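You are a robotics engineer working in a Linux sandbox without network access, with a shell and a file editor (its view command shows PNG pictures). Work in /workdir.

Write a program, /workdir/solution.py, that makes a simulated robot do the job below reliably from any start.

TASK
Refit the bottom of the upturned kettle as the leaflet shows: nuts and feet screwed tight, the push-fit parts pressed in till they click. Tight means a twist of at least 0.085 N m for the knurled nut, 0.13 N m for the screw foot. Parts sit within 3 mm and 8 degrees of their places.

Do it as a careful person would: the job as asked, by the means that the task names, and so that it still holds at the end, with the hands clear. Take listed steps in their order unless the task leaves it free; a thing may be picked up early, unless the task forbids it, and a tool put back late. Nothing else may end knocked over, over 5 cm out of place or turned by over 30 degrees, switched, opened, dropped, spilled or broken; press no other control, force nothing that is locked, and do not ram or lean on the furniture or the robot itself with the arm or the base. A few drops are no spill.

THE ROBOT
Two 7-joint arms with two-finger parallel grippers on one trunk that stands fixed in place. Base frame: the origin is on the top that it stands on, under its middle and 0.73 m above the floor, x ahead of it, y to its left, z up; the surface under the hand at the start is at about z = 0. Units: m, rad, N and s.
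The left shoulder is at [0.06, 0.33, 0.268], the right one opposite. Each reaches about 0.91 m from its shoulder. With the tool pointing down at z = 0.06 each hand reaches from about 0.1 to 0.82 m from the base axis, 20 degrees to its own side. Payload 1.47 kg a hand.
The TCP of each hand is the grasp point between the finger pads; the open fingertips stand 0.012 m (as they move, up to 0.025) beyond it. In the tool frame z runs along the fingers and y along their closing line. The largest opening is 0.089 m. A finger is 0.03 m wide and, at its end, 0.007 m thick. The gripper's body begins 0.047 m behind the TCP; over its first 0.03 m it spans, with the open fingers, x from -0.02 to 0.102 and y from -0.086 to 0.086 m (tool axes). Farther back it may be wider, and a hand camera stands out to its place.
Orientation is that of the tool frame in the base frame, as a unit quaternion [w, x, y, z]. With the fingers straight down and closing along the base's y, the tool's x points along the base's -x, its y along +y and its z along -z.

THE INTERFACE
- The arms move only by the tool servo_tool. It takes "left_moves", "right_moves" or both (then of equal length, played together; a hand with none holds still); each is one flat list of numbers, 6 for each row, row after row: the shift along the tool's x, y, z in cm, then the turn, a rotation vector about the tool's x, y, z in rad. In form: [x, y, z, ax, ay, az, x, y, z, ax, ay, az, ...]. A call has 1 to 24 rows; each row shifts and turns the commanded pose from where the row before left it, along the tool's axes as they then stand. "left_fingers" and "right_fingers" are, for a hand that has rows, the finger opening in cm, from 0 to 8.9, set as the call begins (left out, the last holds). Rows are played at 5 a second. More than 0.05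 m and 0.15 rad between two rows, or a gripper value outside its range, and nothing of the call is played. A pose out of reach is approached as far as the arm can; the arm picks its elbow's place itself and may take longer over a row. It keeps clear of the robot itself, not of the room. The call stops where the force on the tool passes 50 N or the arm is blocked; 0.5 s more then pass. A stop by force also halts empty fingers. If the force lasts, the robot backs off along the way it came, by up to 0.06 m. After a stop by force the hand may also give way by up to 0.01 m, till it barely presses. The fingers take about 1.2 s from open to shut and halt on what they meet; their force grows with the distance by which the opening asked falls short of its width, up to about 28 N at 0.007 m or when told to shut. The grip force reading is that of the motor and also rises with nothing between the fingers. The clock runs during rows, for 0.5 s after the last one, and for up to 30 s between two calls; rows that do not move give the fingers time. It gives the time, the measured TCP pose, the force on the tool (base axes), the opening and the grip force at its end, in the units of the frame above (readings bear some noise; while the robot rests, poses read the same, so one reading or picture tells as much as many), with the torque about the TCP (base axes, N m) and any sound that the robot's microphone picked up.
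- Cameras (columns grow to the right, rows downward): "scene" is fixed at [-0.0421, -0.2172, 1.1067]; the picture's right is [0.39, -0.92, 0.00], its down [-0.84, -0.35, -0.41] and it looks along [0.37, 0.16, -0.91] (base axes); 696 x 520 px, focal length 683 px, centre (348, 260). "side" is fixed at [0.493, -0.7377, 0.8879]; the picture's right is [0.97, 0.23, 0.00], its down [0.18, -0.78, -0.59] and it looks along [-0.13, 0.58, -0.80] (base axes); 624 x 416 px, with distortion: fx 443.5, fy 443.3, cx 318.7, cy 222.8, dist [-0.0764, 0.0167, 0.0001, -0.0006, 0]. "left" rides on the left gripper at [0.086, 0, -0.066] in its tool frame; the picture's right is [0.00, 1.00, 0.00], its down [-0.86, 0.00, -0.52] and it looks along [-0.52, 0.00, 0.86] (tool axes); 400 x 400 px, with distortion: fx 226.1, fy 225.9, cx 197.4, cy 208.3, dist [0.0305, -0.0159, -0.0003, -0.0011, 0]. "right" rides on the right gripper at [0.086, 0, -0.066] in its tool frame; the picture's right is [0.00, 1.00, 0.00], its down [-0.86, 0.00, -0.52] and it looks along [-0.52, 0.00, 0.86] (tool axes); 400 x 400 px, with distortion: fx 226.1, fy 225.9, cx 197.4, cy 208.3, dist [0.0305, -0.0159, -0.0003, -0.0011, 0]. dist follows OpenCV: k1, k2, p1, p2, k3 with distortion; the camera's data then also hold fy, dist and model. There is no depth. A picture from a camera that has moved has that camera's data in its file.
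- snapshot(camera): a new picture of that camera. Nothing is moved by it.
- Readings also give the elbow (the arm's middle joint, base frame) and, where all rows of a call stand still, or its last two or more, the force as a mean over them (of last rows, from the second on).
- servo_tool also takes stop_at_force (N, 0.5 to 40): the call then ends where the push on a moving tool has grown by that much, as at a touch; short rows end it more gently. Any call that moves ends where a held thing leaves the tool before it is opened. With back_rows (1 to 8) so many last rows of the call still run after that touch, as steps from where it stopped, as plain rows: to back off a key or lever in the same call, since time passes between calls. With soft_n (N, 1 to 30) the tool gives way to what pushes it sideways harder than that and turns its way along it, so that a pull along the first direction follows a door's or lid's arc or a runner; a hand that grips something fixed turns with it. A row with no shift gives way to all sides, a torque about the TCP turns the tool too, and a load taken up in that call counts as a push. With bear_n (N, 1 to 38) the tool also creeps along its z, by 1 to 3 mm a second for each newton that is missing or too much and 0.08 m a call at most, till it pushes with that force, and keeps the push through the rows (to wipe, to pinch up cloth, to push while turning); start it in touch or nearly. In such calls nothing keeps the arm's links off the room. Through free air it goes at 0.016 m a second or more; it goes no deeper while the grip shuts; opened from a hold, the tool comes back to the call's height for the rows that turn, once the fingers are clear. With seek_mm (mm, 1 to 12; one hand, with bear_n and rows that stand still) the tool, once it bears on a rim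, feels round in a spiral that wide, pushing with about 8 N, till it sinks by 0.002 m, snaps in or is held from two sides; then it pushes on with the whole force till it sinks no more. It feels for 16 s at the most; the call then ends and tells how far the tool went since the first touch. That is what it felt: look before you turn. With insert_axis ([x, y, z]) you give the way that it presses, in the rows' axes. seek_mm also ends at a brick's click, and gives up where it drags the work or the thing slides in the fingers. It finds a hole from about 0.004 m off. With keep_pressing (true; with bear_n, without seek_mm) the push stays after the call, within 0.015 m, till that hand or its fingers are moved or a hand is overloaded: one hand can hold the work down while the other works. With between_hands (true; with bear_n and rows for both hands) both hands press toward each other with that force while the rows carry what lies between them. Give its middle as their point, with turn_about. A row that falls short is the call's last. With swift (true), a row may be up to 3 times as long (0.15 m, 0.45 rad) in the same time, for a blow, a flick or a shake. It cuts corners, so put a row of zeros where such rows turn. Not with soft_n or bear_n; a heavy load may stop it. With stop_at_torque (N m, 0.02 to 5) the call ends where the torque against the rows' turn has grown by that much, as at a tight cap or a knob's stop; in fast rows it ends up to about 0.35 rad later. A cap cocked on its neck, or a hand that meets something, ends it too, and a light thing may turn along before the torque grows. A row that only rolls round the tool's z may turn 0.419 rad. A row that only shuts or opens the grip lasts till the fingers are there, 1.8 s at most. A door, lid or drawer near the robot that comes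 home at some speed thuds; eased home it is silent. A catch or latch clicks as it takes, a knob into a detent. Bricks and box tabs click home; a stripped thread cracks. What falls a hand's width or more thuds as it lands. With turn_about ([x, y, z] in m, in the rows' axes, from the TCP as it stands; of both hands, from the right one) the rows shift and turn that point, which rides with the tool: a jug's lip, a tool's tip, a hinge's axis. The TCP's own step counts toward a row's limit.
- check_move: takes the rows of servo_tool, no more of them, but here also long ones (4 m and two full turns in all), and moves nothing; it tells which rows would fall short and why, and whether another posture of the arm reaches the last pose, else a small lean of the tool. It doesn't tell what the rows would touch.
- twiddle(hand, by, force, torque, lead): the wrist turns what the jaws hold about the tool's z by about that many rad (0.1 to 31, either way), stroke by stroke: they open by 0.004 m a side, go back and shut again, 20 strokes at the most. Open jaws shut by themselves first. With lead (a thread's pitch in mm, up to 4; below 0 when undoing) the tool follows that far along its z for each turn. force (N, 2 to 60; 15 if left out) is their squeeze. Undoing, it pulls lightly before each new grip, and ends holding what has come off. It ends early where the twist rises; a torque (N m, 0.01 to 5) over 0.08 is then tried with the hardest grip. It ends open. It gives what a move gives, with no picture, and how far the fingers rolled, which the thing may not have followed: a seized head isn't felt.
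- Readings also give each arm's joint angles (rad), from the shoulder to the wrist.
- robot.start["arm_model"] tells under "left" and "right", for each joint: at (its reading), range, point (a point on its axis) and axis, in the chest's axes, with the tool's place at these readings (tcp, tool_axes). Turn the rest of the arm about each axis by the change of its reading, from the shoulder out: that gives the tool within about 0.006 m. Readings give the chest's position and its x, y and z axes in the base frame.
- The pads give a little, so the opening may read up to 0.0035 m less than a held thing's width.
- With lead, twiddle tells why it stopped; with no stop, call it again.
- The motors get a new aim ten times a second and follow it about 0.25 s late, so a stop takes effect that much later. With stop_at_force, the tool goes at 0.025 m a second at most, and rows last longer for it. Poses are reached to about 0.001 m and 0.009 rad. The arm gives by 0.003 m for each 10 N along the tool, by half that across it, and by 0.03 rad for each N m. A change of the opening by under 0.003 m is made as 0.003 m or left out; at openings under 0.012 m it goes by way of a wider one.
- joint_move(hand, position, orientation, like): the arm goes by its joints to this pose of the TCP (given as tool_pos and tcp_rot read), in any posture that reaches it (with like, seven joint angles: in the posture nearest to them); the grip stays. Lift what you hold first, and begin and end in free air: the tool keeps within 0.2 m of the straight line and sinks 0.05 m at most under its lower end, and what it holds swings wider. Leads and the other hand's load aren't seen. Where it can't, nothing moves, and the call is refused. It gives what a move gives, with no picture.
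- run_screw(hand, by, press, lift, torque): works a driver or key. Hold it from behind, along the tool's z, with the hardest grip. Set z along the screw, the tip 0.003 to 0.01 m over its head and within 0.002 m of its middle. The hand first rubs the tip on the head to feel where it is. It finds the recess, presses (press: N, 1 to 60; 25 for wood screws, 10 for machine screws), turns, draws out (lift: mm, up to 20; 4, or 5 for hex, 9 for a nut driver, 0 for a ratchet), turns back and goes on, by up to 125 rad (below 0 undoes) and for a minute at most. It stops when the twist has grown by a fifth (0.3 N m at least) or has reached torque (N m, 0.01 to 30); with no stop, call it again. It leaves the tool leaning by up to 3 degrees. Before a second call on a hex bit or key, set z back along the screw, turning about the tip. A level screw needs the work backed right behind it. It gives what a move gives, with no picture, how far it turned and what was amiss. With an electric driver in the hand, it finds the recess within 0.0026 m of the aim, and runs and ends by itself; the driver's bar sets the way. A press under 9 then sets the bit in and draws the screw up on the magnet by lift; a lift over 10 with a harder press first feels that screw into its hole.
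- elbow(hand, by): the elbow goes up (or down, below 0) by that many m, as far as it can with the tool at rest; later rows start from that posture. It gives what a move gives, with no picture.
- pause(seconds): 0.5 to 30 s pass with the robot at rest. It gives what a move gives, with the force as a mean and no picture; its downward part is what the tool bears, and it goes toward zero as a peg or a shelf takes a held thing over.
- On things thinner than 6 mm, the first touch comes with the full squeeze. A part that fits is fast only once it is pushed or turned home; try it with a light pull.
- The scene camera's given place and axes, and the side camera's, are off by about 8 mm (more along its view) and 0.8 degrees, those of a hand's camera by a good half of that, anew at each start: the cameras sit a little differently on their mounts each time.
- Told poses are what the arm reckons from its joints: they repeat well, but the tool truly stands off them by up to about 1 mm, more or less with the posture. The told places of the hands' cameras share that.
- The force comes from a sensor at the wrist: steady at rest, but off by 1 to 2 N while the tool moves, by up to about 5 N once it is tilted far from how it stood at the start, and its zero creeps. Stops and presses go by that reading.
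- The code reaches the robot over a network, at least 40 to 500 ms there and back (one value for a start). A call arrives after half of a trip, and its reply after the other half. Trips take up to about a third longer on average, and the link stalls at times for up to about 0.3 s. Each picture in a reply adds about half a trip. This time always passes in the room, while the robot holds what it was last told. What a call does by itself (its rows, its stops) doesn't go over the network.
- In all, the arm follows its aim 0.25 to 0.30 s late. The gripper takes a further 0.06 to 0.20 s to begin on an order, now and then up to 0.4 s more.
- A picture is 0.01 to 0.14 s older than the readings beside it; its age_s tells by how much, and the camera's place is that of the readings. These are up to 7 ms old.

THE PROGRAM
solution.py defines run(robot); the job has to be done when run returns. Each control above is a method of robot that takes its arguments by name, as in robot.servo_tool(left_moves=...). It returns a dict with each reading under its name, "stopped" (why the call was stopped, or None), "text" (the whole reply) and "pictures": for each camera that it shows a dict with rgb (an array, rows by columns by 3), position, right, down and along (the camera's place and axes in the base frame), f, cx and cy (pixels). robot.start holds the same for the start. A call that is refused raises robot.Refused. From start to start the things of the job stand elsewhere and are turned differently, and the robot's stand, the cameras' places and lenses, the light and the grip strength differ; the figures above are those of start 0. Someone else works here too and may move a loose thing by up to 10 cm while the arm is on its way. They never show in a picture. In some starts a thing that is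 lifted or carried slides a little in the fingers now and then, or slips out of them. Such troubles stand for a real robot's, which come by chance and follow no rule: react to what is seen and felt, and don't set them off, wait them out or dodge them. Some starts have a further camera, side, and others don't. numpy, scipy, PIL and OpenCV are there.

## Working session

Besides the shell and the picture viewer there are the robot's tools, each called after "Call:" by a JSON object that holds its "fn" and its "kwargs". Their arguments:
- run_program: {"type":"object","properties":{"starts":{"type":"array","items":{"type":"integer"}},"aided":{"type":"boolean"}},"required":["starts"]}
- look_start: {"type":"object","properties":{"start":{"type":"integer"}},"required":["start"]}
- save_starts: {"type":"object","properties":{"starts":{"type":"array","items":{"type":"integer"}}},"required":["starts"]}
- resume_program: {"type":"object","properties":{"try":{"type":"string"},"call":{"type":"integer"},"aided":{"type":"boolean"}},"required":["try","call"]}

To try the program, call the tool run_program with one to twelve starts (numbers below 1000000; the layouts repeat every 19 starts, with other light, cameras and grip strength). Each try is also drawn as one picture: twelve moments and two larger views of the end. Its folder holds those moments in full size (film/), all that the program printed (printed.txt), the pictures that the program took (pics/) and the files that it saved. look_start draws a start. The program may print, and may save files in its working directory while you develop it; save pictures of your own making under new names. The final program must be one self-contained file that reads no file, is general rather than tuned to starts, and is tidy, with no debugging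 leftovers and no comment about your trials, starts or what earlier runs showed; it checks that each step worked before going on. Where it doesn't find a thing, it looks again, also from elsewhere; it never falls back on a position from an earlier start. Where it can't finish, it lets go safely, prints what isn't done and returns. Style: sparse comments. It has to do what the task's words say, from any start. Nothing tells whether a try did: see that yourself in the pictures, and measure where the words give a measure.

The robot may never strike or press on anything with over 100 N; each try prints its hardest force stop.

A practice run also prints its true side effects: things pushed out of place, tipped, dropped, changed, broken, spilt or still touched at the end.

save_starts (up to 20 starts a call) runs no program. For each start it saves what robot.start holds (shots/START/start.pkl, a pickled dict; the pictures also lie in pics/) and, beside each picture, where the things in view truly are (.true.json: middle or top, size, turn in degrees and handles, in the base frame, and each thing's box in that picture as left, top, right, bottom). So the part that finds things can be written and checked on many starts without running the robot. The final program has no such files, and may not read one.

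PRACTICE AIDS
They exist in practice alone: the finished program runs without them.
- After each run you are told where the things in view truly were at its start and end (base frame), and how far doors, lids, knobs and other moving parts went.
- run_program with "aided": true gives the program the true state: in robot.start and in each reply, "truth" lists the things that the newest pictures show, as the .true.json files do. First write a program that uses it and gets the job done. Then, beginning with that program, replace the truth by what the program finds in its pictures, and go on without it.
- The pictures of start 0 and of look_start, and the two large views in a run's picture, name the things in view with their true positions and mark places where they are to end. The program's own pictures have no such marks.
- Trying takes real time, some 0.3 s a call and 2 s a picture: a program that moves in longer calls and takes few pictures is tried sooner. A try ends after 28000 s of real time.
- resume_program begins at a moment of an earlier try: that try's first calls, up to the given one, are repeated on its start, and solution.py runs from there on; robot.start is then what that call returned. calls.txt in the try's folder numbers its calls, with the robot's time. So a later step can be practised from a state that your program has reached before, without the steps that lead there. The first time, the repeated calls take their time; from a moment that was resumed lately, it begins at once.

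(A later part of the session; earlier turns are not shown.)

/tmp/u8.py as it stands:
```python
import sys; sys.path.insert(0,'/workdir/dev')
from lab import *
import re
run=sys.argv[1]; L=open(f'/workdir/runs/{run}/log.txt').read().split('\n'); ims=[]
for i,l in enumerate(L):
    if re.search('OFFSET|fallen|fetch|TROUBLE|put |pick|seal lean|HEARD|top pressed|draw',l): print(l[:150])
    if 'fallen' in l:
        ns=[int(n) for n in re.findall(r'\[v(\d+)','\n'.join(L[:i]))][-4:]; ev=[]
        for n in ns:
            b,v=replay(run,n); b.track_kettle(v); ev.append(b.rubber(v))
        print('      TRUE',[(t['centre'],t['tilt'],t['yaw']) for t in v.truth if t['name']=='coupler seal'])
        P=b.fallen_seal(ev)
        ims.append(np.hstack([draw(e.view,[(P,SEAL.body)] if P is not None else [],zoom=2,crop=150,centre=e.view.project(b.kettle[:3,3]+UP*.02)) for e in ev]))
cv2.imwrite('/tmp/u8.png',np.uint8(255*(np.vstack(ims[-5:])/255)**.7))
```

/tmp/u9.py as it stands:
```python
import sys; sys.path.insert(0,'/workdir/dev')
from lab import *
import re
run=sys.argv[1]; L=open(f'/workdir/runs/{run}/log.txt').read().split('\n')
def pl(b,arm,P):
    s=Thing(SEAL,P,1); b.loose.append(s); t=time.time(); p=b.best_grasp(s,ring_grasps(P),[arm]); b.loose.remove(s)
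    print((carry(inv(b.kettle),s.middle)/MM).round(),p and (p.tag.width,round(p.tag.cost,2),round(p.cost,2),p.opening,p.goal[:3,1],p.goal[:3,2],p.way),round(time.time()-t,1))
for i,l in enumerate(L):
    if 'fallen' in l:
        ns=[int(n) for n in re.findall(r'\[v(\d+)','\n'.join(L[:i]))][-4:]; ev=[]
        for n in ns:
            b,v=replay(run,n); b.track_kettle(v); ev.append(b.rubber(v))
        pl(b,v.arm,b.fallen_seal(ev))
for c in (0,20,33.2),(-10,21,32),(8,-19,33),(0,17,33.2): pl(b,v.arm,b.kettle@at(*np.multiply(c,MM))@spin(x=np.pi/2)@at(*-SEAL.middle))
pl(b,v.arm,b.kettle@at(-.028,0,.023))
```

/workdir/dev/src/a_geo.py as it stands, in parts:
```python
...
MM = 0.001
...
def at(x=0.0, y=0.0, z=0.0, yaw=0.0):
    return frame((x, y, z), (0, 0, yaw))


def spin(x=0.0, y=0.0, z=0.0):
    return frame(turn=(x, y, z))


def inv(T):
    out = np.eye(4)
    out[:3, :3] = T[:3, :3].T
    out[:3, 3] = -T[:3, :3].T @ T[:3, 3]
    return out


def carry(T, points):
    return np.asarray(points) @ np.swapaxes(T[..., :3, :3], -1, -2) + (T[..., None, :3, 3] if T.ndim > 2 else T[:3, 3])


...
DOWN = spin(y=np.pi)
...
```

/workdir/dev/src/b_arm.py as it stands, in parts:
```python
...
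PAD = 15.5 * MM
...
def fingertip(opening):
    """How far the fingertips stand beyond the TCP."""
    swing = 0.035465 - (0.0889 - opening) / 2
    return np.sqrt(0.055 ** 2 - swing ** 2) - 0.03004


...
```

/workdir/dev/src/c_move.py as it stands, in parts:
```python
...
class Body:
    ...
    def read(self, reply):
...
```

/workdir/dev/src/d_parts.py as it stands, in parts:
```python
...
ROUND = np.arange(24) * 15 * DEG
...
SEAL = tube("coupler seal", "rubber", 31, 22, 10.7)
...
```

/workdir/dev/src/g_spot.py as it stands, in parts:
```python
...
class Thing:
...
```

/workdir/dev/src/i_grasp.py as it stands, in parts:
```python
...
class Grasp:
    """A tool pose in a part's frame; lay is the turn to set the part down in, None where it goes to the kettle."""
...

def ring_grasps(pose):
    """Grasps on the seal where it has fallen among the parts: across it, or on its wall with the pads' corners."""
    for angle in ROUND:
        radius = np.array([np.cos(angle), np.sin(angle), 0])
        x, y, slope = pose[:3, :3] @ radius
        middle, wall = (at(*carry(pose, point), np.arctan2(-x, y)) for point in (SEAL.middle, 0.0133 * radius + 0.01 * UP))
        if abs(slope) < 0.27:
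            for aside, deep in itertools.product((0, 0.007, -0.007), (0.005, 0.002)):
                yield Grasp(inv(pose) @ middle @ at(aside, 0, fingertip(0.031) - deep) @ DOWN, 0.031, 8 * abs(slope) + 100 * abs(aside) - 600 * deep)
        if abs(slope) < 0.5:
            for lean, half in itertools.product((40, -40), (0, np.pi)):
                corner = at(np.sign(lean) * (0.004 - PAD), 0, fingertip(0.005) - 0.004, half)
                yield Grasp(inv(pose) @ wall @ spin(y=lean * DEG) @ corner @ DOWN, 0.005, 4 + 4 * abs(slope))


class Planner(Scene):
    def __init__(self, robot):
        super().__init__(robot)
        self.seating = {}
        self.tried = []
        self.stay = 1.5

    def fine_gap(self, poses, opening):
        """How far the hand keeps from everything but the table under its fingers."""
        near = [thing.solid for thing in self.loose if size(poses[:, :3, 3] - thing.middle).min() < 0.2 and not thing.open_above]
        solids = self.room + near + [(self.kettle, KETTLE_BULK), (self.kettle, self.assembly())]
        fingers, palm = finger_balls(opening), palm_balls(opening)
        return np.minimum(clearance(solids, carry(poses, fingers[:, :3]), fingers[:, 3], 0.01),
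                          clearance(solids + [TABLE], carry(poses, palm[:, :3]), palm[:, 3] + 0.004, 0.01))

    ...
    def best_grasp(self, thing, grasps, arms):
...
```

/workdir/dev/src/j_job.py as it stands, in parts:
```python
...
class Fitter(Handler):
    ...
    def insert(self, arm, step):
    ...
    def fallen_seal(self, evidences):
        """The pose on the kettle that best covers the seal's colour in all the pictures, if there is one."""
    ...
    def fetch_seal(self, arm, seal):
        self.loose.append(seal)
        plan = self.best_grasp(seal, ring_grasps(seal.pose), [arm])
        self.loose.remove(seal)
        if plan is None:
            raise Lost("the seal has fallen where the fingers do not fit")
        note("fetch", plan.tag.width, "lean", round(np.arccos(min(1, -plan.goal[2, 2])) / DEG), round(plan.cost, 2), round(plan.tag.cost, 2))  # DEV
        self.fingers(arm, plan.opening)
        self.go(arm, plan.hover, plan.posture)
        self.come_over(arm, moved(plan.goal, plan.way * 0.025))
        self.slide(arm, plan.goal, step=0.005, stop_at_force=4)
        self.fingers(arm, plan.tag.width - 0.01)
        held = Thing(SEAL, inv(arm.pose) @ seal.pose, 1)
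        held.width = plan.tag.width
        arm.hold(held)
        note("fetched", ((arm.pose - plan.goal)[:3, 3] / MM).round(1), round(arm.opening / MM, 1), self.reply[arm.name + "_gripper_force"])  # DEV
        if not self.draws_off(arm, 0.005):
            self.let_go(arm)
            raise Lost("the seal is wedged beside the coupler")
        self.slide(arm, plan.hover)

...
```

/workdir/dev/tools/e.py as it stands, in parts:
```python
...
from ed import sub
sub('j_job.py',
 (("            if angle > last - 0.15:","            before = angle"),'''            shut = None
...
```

```bash
cd /workdir && cat >> /tmp/u9.py <<'E'
P=b.fallen_seal(ev); s=Thing(SEAL,P,1); G=[g for g in ring_grasps(P) if g.width<.01][::2]; goals=np.array([P@g.pose for g in G])
for op in 0.017,0.012:
    a=b.fine_gap(goals,op); b.loose.append(s); c=b.fine_gap(goals,op); b.loose.remove(s); print((a/MM).round(1),(c/MM).round(1))
print([carry(inv(P)@goals[0],(x,0,fingertip(.005)))/MM for x in (-PAD,PAD)])
E
python3 /tmp/u9.py 071_start164 | tail -7
```

```text
[ -5.4  -4.9  -4.8  -2.9  -3.8  -0.2  -2.    1.8   1.   -0.2   3.5   0.4   3.7   0.4   1.7   2.4   1.4   0.5   3.   -2.3  -0.4  -3.8  -3.4  -4.8  -5.4  -5.4  -4.8  -5.3
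  -4.8  -6.1  -8.2  -8.4  -8.5  -9.  -10.8 -10.3 -11.  -10.3 -10.3 -10.6  -9.   -9.5  -8.4  -7.9  -5.4  -4.4  -5.4  -5.3] [ -6.   -6.1  -5.4  -5.4  -4.7  -4.8  -4.2  -4.2  -3.8  -3.8  -3.5  -3.5  -3.4  -3.4  -3.5  -3.5  -3.8  -3.8  -4.2  -4.2  -4.8  -4.7  -5.4  -5.4  -6.1  -6.   -6.   -6.
  -5.4  -6.1  -8.2  -8.4  -8.5  -9.  -10.8 -10.3 -11.  -10.3 -10.3 -10.6  -9.   -9.5  -8.4  -7.9  -5.9  -5.4  -6.   -6. ]
[ -5.8  -5.9  -4.7  -5.1  -3.4  -1.8  -1.1  -0.4   2.2  -0.2   4.2   0.3   3.1   1.5   2.2   4.6   2.6   1.8   2.4  -1.5  -1.2  -3.6  -5.1  -4.7  -6.   -5.9  -4.8  -5.2
  -5.7  -6.9  -9.1  -8.5  -8.9 -10.4  -9.3  -9.5  -8.5  -8.2  -9.9  -9.7  -9.1  -7.6  -8.5  -7.9  -6.4  -5.8  -5.9  -5.9] [ -5.9  -6.   -5.5  -5.5  -5.   -5.1  -4.6  -4.7  -4.3  -4.3  -4.1  -4.1  -4.   -4.   -4.1  -4.1  -4.3  -4.3  -4.7  -4.6  -5.1  -5.   -5.5  -5.5  -6.   -5.9  -6.2  -6.3
  -5.7  -6.9  -9.1  -8.5  -8.9 -10.4  -9.3  -9.5  -8.5  -8.2  -9.9  -9.7  -9.1  -7.6  -8.5  -7.9  -6.4  -5.8  -6.3  -6.2]
[array([13.3  , -2.034,  4.722]), array([13.3  , 26.303, 17.292])]
```

```bash
cd /workdir && sed -n '/^def clearance/,/^$/p' dev/src/a_geo.py; python3 - <<'E'
import sys,re; sys.path.insert(0,'dev'); from ed import sub
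s=open('dev/src/i_grasp.py').read()
a=s.index('def ring_grasps'); b=s.index('class Planner')
s=s[:a]+'''def ring_grasps(pose):
    """Grasps on the seal where it has fallen among the parts: across it, or on its wall with the pads' corners."""
    for angle in ROUND:
        x, y, slope = (pose @ at(yaw=angle))[:3, 1]
        middle = inv(pose) @ at(*carry(pose, SEAL.middle), np.arctan2(-x, y))
        if abs(slope) < 0.27:
            for aside, deep in itertools.product((0, 0.007, -0.007), (0.005, 0.002)):
                yield Grasp(middle @ at(aside, 0, fingertip(0.031) - deep) @ DOWN, 0.031, 8 * abs(slope) + 100 * abs(aside) - 600 * deep)
        for side, half in itertools.product((1, -1), (0, np.pi)):
            corner = at(side * (0.0042 - PAD), 0, fingertip(0.005) - 0.0042, half)
            yield Grasp(at(yaw=angle) @ at(0, 0.0127, 0.01) @ spin(y=side * np.pi / 4) @ corner @ DOWN, 0.005, 4 + 4 * abs(slope))


'''+s[b:]
open('dev/src/i_grasp.py','w').write(s)
sub('j_job.py',('''        self.loose.append(seal)
        plan = self.best_grasp(seal, ring_grasps(seal.pose), [arm])
        self.loose.remove(seal)
''','''        plan = self.best_grasp(seal, ring_grasps(seal.pose), [arm])
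'''))
E
sed -i 's/b.loose.append(s); t=/t=/; s/\[arm\]); b.loose.remove(s)/[arm])/' /tmp/u9.py; python3 /tmp/u9.py 071_start164 | head -4
python3 dev/res.py 066_start164 84 "$(sed 's/LIST/[(9, 0), (0, 4), (0, -5), (-10, 0), (5, 5), (-5, -5), (0, 12)]/' /tmp/drop.txt)"
```

```text
def clearance(solids, centres, radii, far=0.06):
    """Least gap between balls (poses x balls x 3) and solids [(pose, shape)], for each pose."""
    out = np.full(centres.shape[:2], far)
    radii = np.broadcast_to(radii, out.shape)
    for pose, body in solids:
        local = carry(inv(pose), centres)
        low, high = bounds(body)
        near = np.maximum(low - local, local - high).max(-1) - radii < far
        if near.any():
            out[near] = np.minimum(out[near], depth(body[body[:, 7] == 0], local[near]) - radii[near])
    return out.min(1)
[-3. 38. 24.] (0.031, np.float64(-2.2), np.float64(-0.26), 0.043, array([-0.626, -0.78 , -0.   ]), array([-0.,  0., -1.]), array([0., 0., 1.])) 0.3
[ -4. -37.  23.] (0.031, np.float64(-2.51), np.float64(-0.34), 0.043, array([ 0.234, -0.972, -0.   ]), array([-0., -0., -1.]), array([0., 0., 1.])) 0.2
[36. -0. 11.] (0.005, np.float64(4.54), np.float64(7.29), 0.017, array([-0.792,  0.596, -0.136]), array([ 0.405,  0.345, -0.847]), array([0., 0., 1.])) 0.3
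[ 0. 20. 33.] (0.031, np.float64(-3.0), np.float64(-2.53), 0.043, array([-0.034, -0.999,  0.   ]), array([-0.,  0., -1.]), array([0., 0., 1.])) 0.1
[' 1277.8  857 [v084 right real 1359 cpu 95]\n']
```

```bash
cd /workdir && ls && tail -30 solution.py && cat /tmp/drop.txt
```

```text
dev
pics
runs
shots
solution.py
start0
        start = {**STATE, **robot.start, 'arm_model': MODEL}
        def __getattr__(self, name): return getattr(robot, name)
    _run(R())
def work(self):
    b, sc = self, SC
    b.kettle, b.leaflet, b.walls, b.room, b.bare = sc['kettle'], sc['leaflet'], sc['walls'], sc['room'], sc['bare']
    b.fitted = STEPS[:sc['fitted']]; b.loose = [Thing(KN[k], T, t) for k, T, t in sc['loose']]
    for a, q in zip(b.arms, sc['parking']): a.lens = sc['lens'][a.name]; a.parking = q
    arm = b.arms[HAND == 'right']; step = STEPS[min(sc['fitted'], 17)]
    if sc['held']: t = Thing(KN[sc['held'][0]], sc['held'][1], 1); t.width = sc['held'][2]; t.shown = t.pose; arm.hold(t)
    self.look(self.other(arm)); self.look(arm)
    offs = [(9, 0), (0, 4), (0, -5), (-10, 0), (5, 5), (-5, -5), (0, 12)]
    real = Fitter.slip_over
    def off_centre(self, arm, step, goal):
        if offs:
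            o = offs.pop(0); note("OFFSET", o)
            self.nudge(arm, UP * 0.002)
            self.nudge(arm, self.kettle[:3, :2] @ o * MM)
        real(self, arm, step, goal)
    Fitter.slip_over = off_centre
    try:
        self.insert(arm, step); return
    except Lost: raise
    except Trouble as t: note("TROUBLE", t)
    for k in range(2):
        try:
            self.fit(step); return
        except Lost: raise
        except Trouble as t: note("GAVE UP", t)
Fitter.work = work
offs = LIST
real = Fitter.slip_over
def off_centre(self, arm, step, goal):
    if offs:
        o = offs.pop(0); note("OFFSET", o)
        self.nudge(arm, UP * 0.002)
        self.nudge(arm, self.kettle[:3, :2] @ o * MM)
    real(self, arm, step, goal)
Fitter.slip_over = off_centre
try:
    self.insert(arm, step); return
except Lost: raise
except Trouble as t: note("TROUBLE", t)
for k in range(2):
    try:
        self.fit(step); return
    except Lost: raise
    except Trouble as t: note("GAVE UP", t)
```

Call:
{"fn": "resume_program", "kwargs": {"try": "066_start164", "call": 857, "aided": true}}

```text
start 164: the program ran to its end; ended at 1351 s after 53 calls; force stops 0; side effects: none; picture: runs/072_start164/film.png
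truly, at the start (base frame, m): thermal cut-out middle [0.315, -0.139, 0.007], turned -117.0 degrees; kettle control middle [0.508, 0.161, 0.015], turned 108.0 degrees; ceramic spacer middle [0.334, -0.197, 0.007], turned -112.0 degrees; ceramic spacer middle [0.655, -0.045, 0.007], turned -161.0 degrees; steam pipe middle [0.527, 0.226, 0.013], turned 148.0 degrees; coupler seal middle [0.506, -0.307, 0.006], turned -95.0 degrees; bottom cover middle [0.632, -0.155, 0.022], turned -92.0 degrees; knurled nut middle [0.474, 0.041, 0.006], turned -73.0 degrees; knurled nut middle [0.211, -0.055, 0.006], turned -60.0 degrees; red link middle [0.172, -0.184, 0.006], turned -133.0 degrees; blue link middle [0.273, 0.054, 0.006], turned -58.0 degrees; pilot light middle [0.384, 0.053, 0.006], turned -69.0 degrees; switch arm middle [0.435, 0.275, 0.005], turned -57.0 degrees; switch paddle middle [0.296, -0.233, 0.006], turned 171.0 degrees; screw foot middle [0.252, -0.316, 0.007], turned 10.0 degrees; screw foot middle [0.285, -0.03, 0.007], turned -112.0 degrees
truly, at the end (base frame, m): kettle control middle [0.457, -0.07, 0.182], turned 89.0 degrees; steam pipe middle [0.435, -0.101, 0.172], turned 113.0 degrees; coupler seal middle [0.456, -0.106, 0.165], turned -16.0 degrees; bottom cover middle [0.632, -0.155, 0.022], turned -92.0 degrees; knurled nut middle [0.422, -0.07, 0.177], turned -178.0 degrees; knurled nut middle [0.492, -0.07, 0.177], turned -57.0 degrees; red link middle [0.442, -0.04, 0.166], turned -90.0 degrees; blue link middle [0.472, -0.04, 0.166], turned -91.0 degrees; pilot light middle [0.478, -0.101, 0.166], turned -8.0 degrees; switch arm middle [0.435, 0.275, 0.005], turned -57.0 degrees; switch paddle middle [0.296, -0.233, 0.006],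 turned 171.0 degrees; screw foot middle [0.252, -0.316, 0.007], turned 10.0 degrees; screw foot middle [0.285, -0.03, 0.007], turned -112.0 degrees; screw foot middle [0.221, -0.208, 0.007], turned 147.0 degrees; vent cap middle [0.488, -0.258, 0.007], turned 56.0 degrees
Stopped: the seal is wedged beside the coupler
Tightened to (N m): nothing
Not done: coupler seal, switch arm, bottom cover, screw foot, screw foot, screw foot, switch paddle, vent cap
sim 1351 real 73 cpu 10 seeks 0
```

```bash
cd /workdir && python3 /tmp/u8.py 072_start164 | tail -60; sed -n '/def rubber/,/def fit_cover/p' dev/src/j_job.py | head -200
```

```text
 1296.3   16 OFFSET (9, 0)
 1326.2   39 fallen (array([ 455.2, -105.5,  167.3]), array([-0.17,  0.36,  0.92]))
      TRUE [([0.455, -0.105, 0.166], 156, -14.0)]
 1326.2   39 fetch 0.005 lean 23 6.69 4.41
 1339.7   45 fetched [-0.4  0.5 -0.4] 11.9 28.1
 1341.6   46 draw 4 [-0.3 -0.5 -3.2]
    def rubber(self, view):
        """Evidence whose votes are for the seal's colour over the kettle; the fitted parts may hide it or look like it."""
        evidence = Evidence(view, ~view.shadow(view.screens, 2))
        parts, pilot = (view.shadow([(self.kettle @ step.seat, step.kind.pinches[0][0]) for step in self.fitted if step.kind in kinds])
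                        for kinds in (KINDS, [PILOT]))
        shows = (evidence.votes["rubber"] > 0.06) & view.shadow([(self.kettle, shape(disc(147, -12, 35)))])
        evidence.votes["rubber"] = np.float32(np.where(shows, 1 - 0.9 * pilot, 0.7 * parts - 1) * evidence.clear)
        return evidence

    def check_seal(self, view, step):
        """Tells whether a ring shows round the coupler. If not, the hand looks round, and fetches a seal that has fallen off."""
        seat = self.kettle @ step.seat
        seal = Thing(SEAL, moved(seat, UP * step.meets), 1)
        seal.evidence = [self.rubber(view)]
        for height in np.arange(0.008, step.meets + 0.008, 0.002):
            ring = carry(seat, np.c_[0.0135 * np.cos(ROUND), 0.0135 * np.sin(ROUND), np.full(len(ROUND), height)])
            ring = ring[view.sees(ring, [(seat, COUPLER)])]
            if (sample(seal.evidence[0].votes["rubber"], view.project(ring)) > 0).sum() > 0.62 * len(ring):
                return True
        for _ in range(3):
            view = self.look(self.look_round(seal))
            self.track_kettle(view)
            seal.evidence.append(self.rubber(view))
        seal.pose, self.last_place = self.fallen_seal(seal.evidence), seal.middle
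        note("fallen", seal.pose is not None and ((seal.middle / MM).round(1), seal.pose[:3, 2].round(2)))  # DEV
        if seal.pose is not None:
            if size((seal.middle - seat[:3, 3])[:2]) < 0.009:
                return False
            self.fetch_seal(view.arm, seal)
        raise Trouble("the seal fell off the coupler")

    def fallen_seal(self, evidences):
        """The pose on the kettle that best covers the seal's colour in all the pictures, if there is one."""
        cells = carry(self.kettle, np.mgrid[-64:65:4, -64:65:4, 4:50:4].reshape(3, -1).T * MM)
        near = np.min([sample(cv2.GaussianBlur(np.maximum(one.votes["rubber"], 0), (0, 0), 12), one.view.project(cells)) for one in evidences], 0)
        if near.max() < 0.15:
            return None
        poses = np.array([at(*cells[near.argmax()], yaw) @ spin(x=tilt) for yaw in ROUND for tilt in ROUND[:7]])
        for spread in 0.75 ** np.arange(10):
            votes = [[one.rate(SEAL, *stamp)[0, 0] for stamp in one.stamps(SEAL, poses @ at(*-SEAL.middle))] for one in evidences]
            best = poses[np.argsort(-np.sum(votes, 0))[:8]]
            poses = np.vstack([best] + [stepped(pose, self.random.normal(0, spread, (20, 6)) * np.repeat((0.004, 0.25), 3)) for pose in best])
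        x, y, z = best[0, :3, 2] * np.sign(best[0, 2, 2])
        return at(*best[0, :3, 3], np.arctan2(x, -y)) @ spin(x=np.arccos(min(z, 1))) @ at(*-SEAL.middle)

    def fetch_seal(self, arm, seal):
        plan = self.best_grasp(seal, ring_grasps(seal.pose), [arm])
        if plan is None:
            raise Lost("the seal has fallen where the fingers do not fit")
        note("fetch", plan.tag.width, "lean", round(np.arccos(min(1, -plan.goal[2, 2])) / DEG), round(plan.cost, 2), round(plan.tag.cost, 2))  # DEV
        self.fingers(arm, plan.opening)
        self.go(arm, plan.hover, plan.posture)
        self.come_over(arm, moved(plan.goal, plan.way * 0.025))
        self.slide(arm, plan.goal, step=0.005, stop_at_force=4)
        self.fingers(arm, plan.tag.width - 0.01)
        held = Thing(SEAL, inv(arm.pose) @ seal.pose, 1)
        held.width = plan.tag.width
        arm.hold(held)
        note("fetched", ((arm.pose - plan.goal)[:3, 3] / MM).round(1), round(arm.opening / MM, 1), self.reply[arm.name + "_gripper_force"])  # DEV
        if not self.draws_off(arm, 0.005):
            self.let_go(arm)
            raise Lost("the seal is wedged beside the coupler")
        self.slide(arm, plan.hover)

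    def over_seal(self, arm, step, opening):
        goal = self.reach_top(arm, step, opening)
        return goal if self.check_seal(arm.last_view, step) else self.reach_top(arm, step, opening)

    def push_seal(self, arm, step):
        """Presses the seal level and flush with the coupler's top, then down from both sides."""
        left, flush = step.meets, step.meets - SEAL.extent[2]
        for count, opening in enumerate((0.0245, 0.026, 0.0245, 0.027, 0.0255, 0.0245, 0.026)):
            goal = self.over_seal(arm, step, opening)
            if left > flush - 0.004:
                for _ in range(3 if left > flush + 0.0025 else 0):
                    perch = self.perch(arm.last_view, step)
                    if perch[2, 2] > np.cos(16.5 * DEG):
                        break
                    self.level_seal(arm, step, perch)
                    goal = self.over_seal(arm, step, opening)
                self.fingers(arm, 0.014)
                self.push_top(arm, goal, step.meets, 0)
                self.twist_down(arm, goal, flush + 0.001, (4, 5, 6, 7, 8, 10, 13, 16, 20, 24)[:6 + count], 0.35)
                self.ease(arm)
                left = self.height(arm, goal)
                note("flat", round(left / MM, 1))  # DEV
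                if left > flush + 0.0025:
                    continue
                self.slide(arm, moved(goal, UP * (left + 0.005)))
                self.fingers(arm, opening)
            left = self.push_top(arm, goal, left, 26, lambda: arm.opening < opening - 0.002)
            self.fingers(arm, 0.037)
            if left < -0.006:
                raise Trouble("the seal is not on the coupler")
            if left < (0.0015 if count else 0.0007):
                return
        raise Lost("the seal does not go down")

    def free_arc(self, arm, axis, opening):
        """The widest range of turns of the tool about its present one that touches nothing."""
        turns = np.arange(-66, 67) * 5 * DEG
        poses = np.array([axis @ at(yaw=turn) for turn in turns])
        joint = arm.q[6] - arm.side * turns
        free = (self.fine_gap(poses, opening) > 1.2 * MM) & (joint > arm.low[6] + 0.2) & (joint < arm.high[6] - 0.2)
        Q = np.c_[np.tile(arm.q[:6], (len(turns), 1)), joint]
        free &= self.gaps(arm, Q, opening)[0] > 0.004
        free[66] = True
        arcs = ndimage.label(free)[0]
        return turns[arcs == arcs[66]][[0, -1]]

    def screw(self, arm, step, goal):
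        """Turns stroke by stroke, and at the end in small steps till the twist is there."""
        self.press(arm, 6)
        self.ease(arm)
        opening = arm.held.width + 0.006
        axis = moved(goal, (arm.pose - goal)[:3, 3] * (0.5, 0.5, 0))
        first, last = self.free_arc(arm, axis, opening)
        if last - first < 0.25:
            self.take_back(arm, step, "has no room to be turned")
        note("arc", round(first / DEG), round(last / DEG), "height", round(self.height(arm, goal) / MM, 2))  # DEV
        height, angle, turned, idle, slowly = step.sinks, 0.0, 0.0, [arm.torque[2]], False

        def turn_to(end, most, fingers=None, lead=0.0, **options):
            count = int(np.ceil(abs(end - angle) / most))
            row = (0, 0, 100 * lead * (end - angle) / count / 2 / np.pi, 0, 0, (end - angle) / count)
            self.play(arm, [np.zeros(6)] * (fingers is not None) + [row] * count, fingers, **options)
            middle = (angle + end) / 2
            return middle + wrap(turn_of(inv(axis) @ arm.pose)[2] - middle)

        while turned < 2 * np.pi * (step.sinks / step.pitch + 4):
            shut = None
            if angle > last - 0.15:
                angle = turn_to(first, 0.4, opening)
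                self.settle(arm, moved(axis, UP * height) @ at(yaw=first))
                idle.append(arm.torque[2])
                if slowly:
                    self.fingers(arm, 0)
                else:
                    shut = 0
            before = angle
            if slowly:
                angle = turn_to(angle + 0.1, 0.4, shut)
            else:
                angle = turn_to(last, 0.4, shut, step.pitch, stop_at_torque=0.1)
            turned += angle - before
            height = max(height - step.pitch * (angle - before) / 2 / np.pi, 0)
            twist = arm.torque[2] - np.median(idle[-8:])
            note("stroke", slowly, round(turned / 2 / np.pi, 2), "twist", round(twist, 3), "w", round(arm.opening / MM, 1), (arm.force - self.zero).round(1), bool(self.reply["stopped"]))  # DEV
            self.check_hold(arm)
            if twist > step.twist:
                if height < 1.5 * step.pitch:
                    break
                last = angle - 0.3
                if last < first + 0.4:
                    self.let_go(arm)
                    raise Lost("the %s jams before it is down" % step.kind.name)
            slowly = twist > 0.035 or (not slowly and bool(self.reply["stopped"]))
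        else:
            self.take_back(arm, step, "does not get tight")
        self.twists.append("%s %.2f" % (step.kind.name, twist))
        self.play(arm, (0, 0, 0, 0, 0, -0.02))
        self.let_go(arm)

    def recover(self):
        """Lifts the hands clear and sets down what they hold."""
        for arm in self.arms:
            if not arm.held and arm.opening < 0.004:
                self.fingers(arm, 0.012)
            for _ in range(8):
                if self.hand_gap(arm, arm.pose[None], arm.opening)[0] > 0.011:
                    break
                self.slide(arm, moved(arm.pose, UP * 0.02 if arm.pose[2, 2] < -0.95 else -0.02 * arm.pose[:3, 2]))
            if arm.held:
                self.check_hold(arm)
                up = (arm.pose @ arm.held.pose)[2, :3] - 0.3 * arm.held.pose[2, :3]
                lay = spin(*turn_of(max((T for T, _ in arm.held.kind.rests), key=lambda T: T[2, :3] @ up)))
                placed = self.put(arm, STEPS[len(self.fitted)], lay)
                placed.expected, placed.doubtful = False, placed.kind is not COVER

    def fit(self, step):
        self.last_place, self.sought, self.tried, self.refuted = None, None, [], []
        for _ in range(6):
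            try:
                self.plan = None
                self.recover()
                note("STEP", step.kind.name)  # DEV
                arm = self.take(step)
                self.insert(arm, step)
                self.fitted.append(step)
                self.track_kettle(self.look(arm))
                return
            except Lost:
                raise
            except Trouble as trouble:
                note("TROUBLE", trouble)  # DEV
                print("Setback:", trouble)
                if step in self.fitted:
                    return
                reason = trouble
                self.upset |= {step.kind} & STUBBY
```

View /tmp/u8.png

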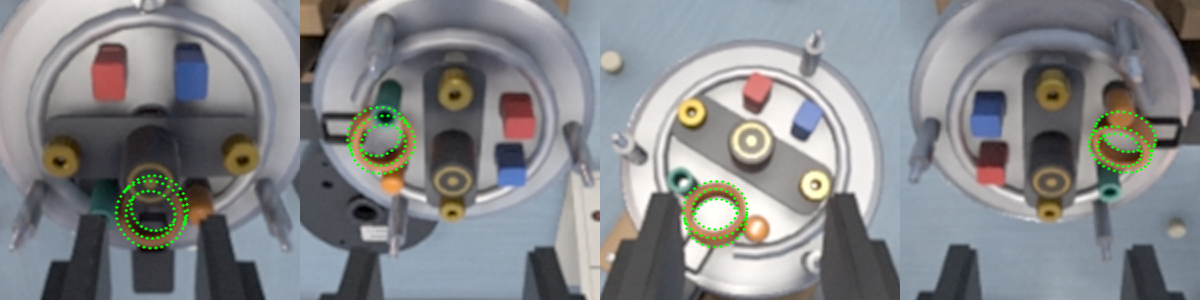

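```bash
cd /workdir && cat dev/src/i_grasp.py
```

```text
# ---------------------------------------------------------------- planning grasps

PAD_GAP = 1.7 * MM


class Plan:
    """A way to a tool pose: by the joints to the hover pose, then straight in."""

    def __init__(self, cost, arm, goal, hover, posture, opening, tag):
        self.cost, self.arm, self.goal, self.hover, self.posture, self.opening, self.tag = cost, arm, goal, hover, posture, opening, tag
        self.way = (hover - goal)[:3, 3] / apart(hover, goal)


class Grasp:
    """A tool pose in a part's frame; lay is the turn to set the part down in, None where it goes to the kettle."""

    def __init__(self, pose, width, cost=0.0, lay=None):
        self.pose, self.width, self.cost, self.lay = pose, width, cost, lay
        self.onward = None


def closings(kind, up):
    """The level lines that a part can be pinched along: prism, frame (y along the line, z up) and width."""
    for prism, axes in kind.pinches:
        low, high = bounds(prism)
        if axes != "r":
            lines = [np.eye(3)["xyz".index(axis)] for axis in axes]
        elif abs(up[2]) > 0.7:
            lines = np.c_[np.cos(ROUND), np.sin(ROUND), 0 * ROUND][:12]
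        else:
            lines = [np.cross(UP, up) / size(up[:2])]
        for line in lines:
            if abs(line @ up) < 0.45:
                ahead = np.cross(line, up) / size(np.cross(line, up))
                T = at(*(low + high) / 2)
                T[:3, :3] = np.c_[ahead, line, np.cross(ahead, line)]
                yield prism, T, 2 * prism[0, 2] if axes == "r" else np.abs(line) @ (high - low)


def fitting_grasps(step):
    """Grasps from straight above on the upright part."""
    for _, T, width in closings(step.kind, UP):
        if width < 0.05:
            for half in 0, np.pi:
                yield Grasp(at(*T[:2, 3], step.tip + fingertip(width), heading(T) + half) @ DOWN, width)


def moving_grasps(thing, righting, cramped=False):
    """Grasps to set a part down elsewhere: as it lies or, with the hand leaning one way and then the other,
    a quarter turn nearer upright. For a cramped place there are also grasps with the pads' edges."""
    kind, up = thing.kind, thing.pose[2, :3]
    filling = carry(inv(thing.pose), thing.filling())
    face = np.mgrid[-16:16.1, 0:1, -16:16.1].reshape(3, -1).T * MM
    aside, deep = np.mgrid[-20:20.1, -5:14:0.5].reshape(2, -1) * MM
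    zones = np.digitize(aside, (-0.012, -0.006, 0.006, 0.012)) * 2 + (deep > 0.003) if cramped else 0 * aside
    for prism, T, width in closings(kind, up):
        touch = face[depth(prism, carry(T, face + (0, width / 2 - 0.25 * MM, 0))) < 0]
        points = carry(inv(T), filling)
        turns = [0] if not righting else [turn for turn in (np.pi / 2, -np.pi / 2) if (spin(y=turn) @ inv(T))[2, 2] > up[2] + 0.5]
        for turn in turns:
            leans = -np.sign(turn) * np.array([30, 36, 45, 54, 60]) if turn else np.array([0, 20, -20, 35, -35, 50, -50, 60, -60])
            for lean in leans * DEG:
                x, _, z = (touch @ spin(y=lean)[:3, :3]).T
                covered = ((np.abs(x - aside[:, None]) < PAD - MM) & (z > -deep[:, None]) & (z < 0.024 - deep[:, None])).sum(1) / len(touch)
                before, after = (-aside * np.sin(a) - deep * np.cos(a) - PAD * abs(np.sin(a)) - carry(spin(y=b), points)[:, 2].min()
                                 for a, b in ((lean, 0), (lean + turn, turn)))
                drop = np.maximum(PAD_GAP - after, 0)
                cost = 0.7 / (covered + 0.02) + 20 * np.abs(aside) + 0.8 * lean ** 2 + (drop > 0) + drop * (300 + 900 * (kind.extent[2] > 0.02))
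                cost += 3 * (kind is PILOT and width > 0.02)
                for floor, zone in itertools.product((PAD_GAP,) if turn or cramped else (PAD_GAP, 0.005, 0.008), set(zones)):
                    allowed = (before >= floor) & (covered > 0.13) & (zones == zone)
                    i = np.where(allowed, cost, np.inf).argmin()
                    if allowed[i]:
                        for half in 0, np.pi:
                            pose = T @ spin(y=lean) @ at(aside[i], 0, fingertip(width) - deep[i], half) @ DOWN
                            lay = (spin(y=turn) @ inv(T) if turn else thing.pose).copy()
                            lay[:3, 3] = 0
                            if carry(at(z=drop[i]) @ kind.resting(lay) @ pose, palm_balls(width + 0.012)[:, :3]).T[2].min() > 0.026:
                                yield Grasp(pose, width, cost[i], lay)


def wall_grasps():
    """Grasps on the wall of the upturned cover; near a screw hole they keep clear of its notch."""
    for hole, aside, half in itertools.product((60, 180, 300), (-28, -14, 0, 14, 28), (-90, 90)):
        yield Grasp(at(yaw=(hole + aside) * DEG) @ at(0.0713, 0, 0.02 - fingertip(0.005), half * DEG), 0.005, lay=UPRIGHT)


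def ring_grasps(pose):
    """Grasps on the seal where it has fallen among the parts: across it, or on its wall with the pads' corners."""
    for angle in ROUND:
        x, y, slope = (pose @ at(yaw=angle))[:3, 1]
        middle = inv(pose) @ at(*carry(pose, SEAL.middle), np.arctan2(-x, y))
        if abs(slope) < 0.27:
            for aside, deep in itertools.product((0, 0.007, -0.007), (0.005, 0.002)):
                yield Grasp(middle @ at(aside, 0, fingertip(0.031) - deep) @ DOWN, 0.031, 8 * abs(slope) + 100 * abs(aside) - 600 * deep)
        for side, half in itertools.product((1, -1), (0, np.pi)):
            corner = at(side * (0.0042 - PAD), 0, fingertip(0.005) - 0.0042, half)
            yield Grasp(at(yaw=angle) @ at(0, 0.0127, 0.01) @ spin(y=side * np.pi / 4) @ corner @ DOWN, 0.005, 4 + 4 * abs(slope))


class Planner(Scene):
    def __init__(self, robot):
        super().__init__(robot)
        self.seating = {}
        self.tried = []
        self.stay = 1.5

    def fine_gap(self, poses, opening):
        """How far the hand keeps from everything but the table under its fingers."""
        near = [thing.solid for thing in self.loose if size(poses[:, :3, 3] - thing.middle).min() < 0.2 and not thing.open_above]
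        solids = self.room + near + [(self.kettle, KETTLE_BULK), (self.kettle, self.assembly())]
        fingers, palm = finger_balls(opening), palm_balls(opening)
        return np.minimum(clearance(solids, carry(poses, fingers[:, :3]), fingers[:, 3], 0.01),
                          clearance(solids + [TABLE], carry(poses, palm[:, :3]), palm[:, 3] + 0.004, 0.01))

    def plans(self, arms, goals, opening, costs=None, tags=None):
        """Plans for those tool poses that can be reached, straight down or along the fingers."""
        goals = np.array(goals)
        gaps = self.fine_gap(goals, opening)
        free = np.flatnonzero(gaps > 0.3 * MM)
        leaning = free[goals[free, 2, 2] > -0.98]
        index, ways = np.r_[free, leaning], np.vstack([np.tile(UP, (len(free), 1)), -goals[leaning, :3, 2]])
        if not len(index):
            return []
        goals, gaps, rise = goals[index], gaps[index], np.full(len(index), 0.05)
        for _ in range(12):
            cramped = self.hand_gap(arms[0], moved(goals, ways * rise[:, None]), opening) < 0.012
            rise += 0.01 * cramped
            if not cramped.any():
                break
        for share in 0.12, 0.3, 0.5, 0.75:
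            gaps = np.minimum(gaps, self.fine_gap(moved(goals, ways * rise[:, None] * share), opening))
        keep = np.flatnonzero(~cramped & (gaps > 0.3 * MM))
        hovers = moved(goals, ways * rise[:, None])
        out = []
        for arm in arms if len(keep) else []:
            for k, q, cost in zip(keep, *self.postures(arm, hovers[keep], opening, [goals[keep]])):
                cost += 400 * max(0.0055 - gaps[k], 0) + 8 * rise[k] + (0 if costs is None else costs[index[k]])
                cost += sum(3 for old in self.tried if old.arm is arm and apart(old.goal, goals[k]) < 0.025 and size(turn_of(inv(old.goal) @ goals[k])) < 0.5)
                if np.isfinite(cost):
                    out.append(Plan(cost, arm, goals[k], hovers[k], q, opening, index[k] if tags is None else tags[index[k]]))
        return out

    def stands_at(self, arm, pose):
        return apart(arm.pose, pose) < 0.016 and size(turn_of(inv(arm.pose) @ pose)) < 0.22

    def cheapest(self, plans):
        """The best plan; one whose hover pose the hand already has counts for more."""
        return min(filter(None, plans), key=lambda plan: plan.cost - self.stay * self.stands_at(plan.arm, plan.hover), default=None)

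    def seat_plans(self, arms, step, grasp):
        """Plans to bring a part in this grasp to its seat, at each turn that suits it."""
        yaws = np.arange(0, 2 * np.pi - 0.01, step.kind.period or 15 * DEG)
        return self.plans(arms, [self.kettle @ step.seat @ at(yaw=yaw) @ grasp.pose for yaw in yaws], grasp.width + 0.006)

    def best_grasp(self, thing, grasps, arms):
        best = None
        grasps = sorted(grasps, key=lambda grasp: grasp.cost)
        for margin, extra in (0.012, 0), (0.007, 2.5):
            for first in range(0, len(grasps), 48):
                for width in {round(grasp.width, 4) for grasp in grasps[first:first + 48]}:
                    some = [grasp for grasp in grasps[first:first + 48] if round(grasp.width, 4) == width]
                    if best is None or some[0].cost + extra < best.cost + self.stay - 0.5:
                        costs = [grasp.cost + extra for grasp in some]
                        plans = self.plans(arms, [thing.pose @ grasp.pose for grasp in some], min(width + margin, 0.0885), costs, some)
                        if thing.kind is COVER:  # one that leans is drawn away from its prop
                            plans = [plan for plan in plans if plan.way @ plan.goal[:3, 2] < -0.97]
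                        best = self.cheapest(plans + [best])
        return best

    def seating_grasps(self, arm, step):
        """The grasps with which an arm can bring the step's part to its seat."""
        if self.seating.get(arm, (None,))[0] is not step:
            grasps, onward, load, arm.load = list(fitting_grasps(step)), {}, arm.load, arm.load[:0]
            for grasp in grasps:
                key = round((heading(grasp.pose) + 1e-3) % step.kind.period, 2) if step.kind.period else 0
                if key not in onward:
                    onward[key] = min(self.seat_plans([arm], step, grasp), key=lambda plan: plan.cost, default=None)
                grasp.onward = onward[key]
                grasp.cost = grasp.onward.cost if grasp.onward else np.inf
            self.seating[arm], arm.load = (step, [grasp for grasp in grasps if grasp.onward]), load
        return self.seating[arm][1]

    def plan_grasp(self, thing, step):
        """The grasp that takes a part to its seat or, failing that, one that brings it nearer to being so taken."""
        if thing.kind is COVER and thing.pose[2, 2] < 0.9999:
            by_boss = [Grasp(grasp.pose, grasp.width, lay=UPRIGHT) for grasp in fitting_grasps(step)]
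            return self.best_grasp(thing, wall_grasps() if thing.open_above else by_boss, self.arms)
        plan = None
        if not thing.propped:
            righting = [] if thing.upright else list(moving_grasps(thing, True))
            choices = [self.seating_grasps(arm, step) if thing.upright else righting for arm in self.arms]
            plan = self.cheapest([self.best_grasp(thing, grasps, [arm]) for arm, grasps in zip(self.arms, choices)])
        excess = plan.cost - min(grasp.cost for grasps in choices for grasp in grasps) if plan else np.inf
        if excess > 2.5 + 3 * thing.shifts:
            shift = self.best_grasp(thing, moving_grasps(thing, False), self.arms)
            if shift and shift.cost + 0.5 < excess:
                return shift
        return plan or self.best_grasp(thing, moving_grasps(thing, False, True), self.arms)

    def free_spots(self, arms, kind):
        """Bare places on the table with room for the hand, the best first."""
        radius = size(kind.extent[:2]) / 2
        tall = self.room + [(self.kettle, KETTLE_HULL)] + [(at(*arm.base), shape(disc(150, 0, 300))) for arm in self.arms]
        column = self.cells[:, None] + UP * np.array([[0.01], [0.15]])
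        roomy = clearance(tall, column, 0.0, 0.16)
        around = clearance([thing.solid for thing in self.loose], column[:, :1], radius, 0.06)
        bare = np.array([self.bare[size(self.cells - cell) < radius + 0.022].all() for cell in self.cells])
        cost = 1.5 * size((self.cells - arms[0].pose[:3, 3])[:, :2]) - 7 * roomy - 14 * around
        cost += sum(5 * np.maximum(np.abs(size(self.cells - arm.base) - 0.38) - 0.08, 0) for arm in arms)
        cost += 3 * (~bare | (np.abs(self.cells[:, 1]) + radius > 0.54)) + 9 * (around < 0.02) + 9 * (roomy < 0.05 + radius)
        spots = []
        for _ in range(6):
            spots.append((self.cells[cost.argmin()], cost.min()))
            cost = cost + 9 * (size(self.cells - spots[-1][0]) < 0.07)
        return spots

    def onward_costs(self, step, places, resting):
        """What it costs to take a part again from each place."""
        if resting[2, 2] > 0.97:
            options = [(arm, grasp) for arm in self.arms for grasp in self.seating_grasps(arm, step)[:4 if step.kind.period else 1]]
        else:
            grasps = sorted(moving_grasps(Thing(step.kind, resting, 1), True), key=lambda grasp: grasp.cost)
            options = [(arm, grasp) for arm in self.arms for grasp in grasps[:3]]
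        costs, loads = np.full(len(places), 15.0), [arm.load for arm in self.arms]
        for arm, grasp in options:
            arm.load = arm.load[:0]
            for plan in self.plans([arm], places @ resting @ grasp.pose, min(grasp.width + 0.012, 0.0885)):
                costs[plan.tag] = min(costs[plan.tag], plan.cost + grasp.cost)
        self.arms[0].load, self.arms[1].load = loads
        return costs if step.kind.period or abs(resting[2, 2]) < 0.97 else np.repeat(costs.reshape(-1, 12).min(1), 12)

    def plan_put(self, arm, step, lay):
        """Where to set the held part down, so that it can be taken well from there. The plan's tag is the part as it will lie."""
        held = arm.held
        resting = held.kind.resting(lay)
        tool = resting @ inv(held.pose)
        drop = max(PAD_GAP - 0.7 * MM - carry(tool, [(x, 0, fingertip(held.width)) for x in (-PAD, PAD)])[:, 2].min(), 0)
        spots = self.free_spots([arm] if self.seating_grasps(arm, step) else [arm, self.other(arm)], held.kind)
        places = np.array([at(*spot[:2], 0, yaw) for spot, _ in spots for yaw in ROUND[::2]])
        costs = np.repeat([cost for _, cost in spots], 12) + self.onward_costs(step, places, resting)
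        things = [Thing(held.kind, place @ resting, 0.6) for place in places]
        plans = self.plans([arm], moved(places @ tool, drop * UP), min(held.width + 0.012, 0.0885), costs, things)
        if not plans:
            raise Trouble("no place to set the %s down" % held.kind.name)
        return self.cheapest(plans)
```

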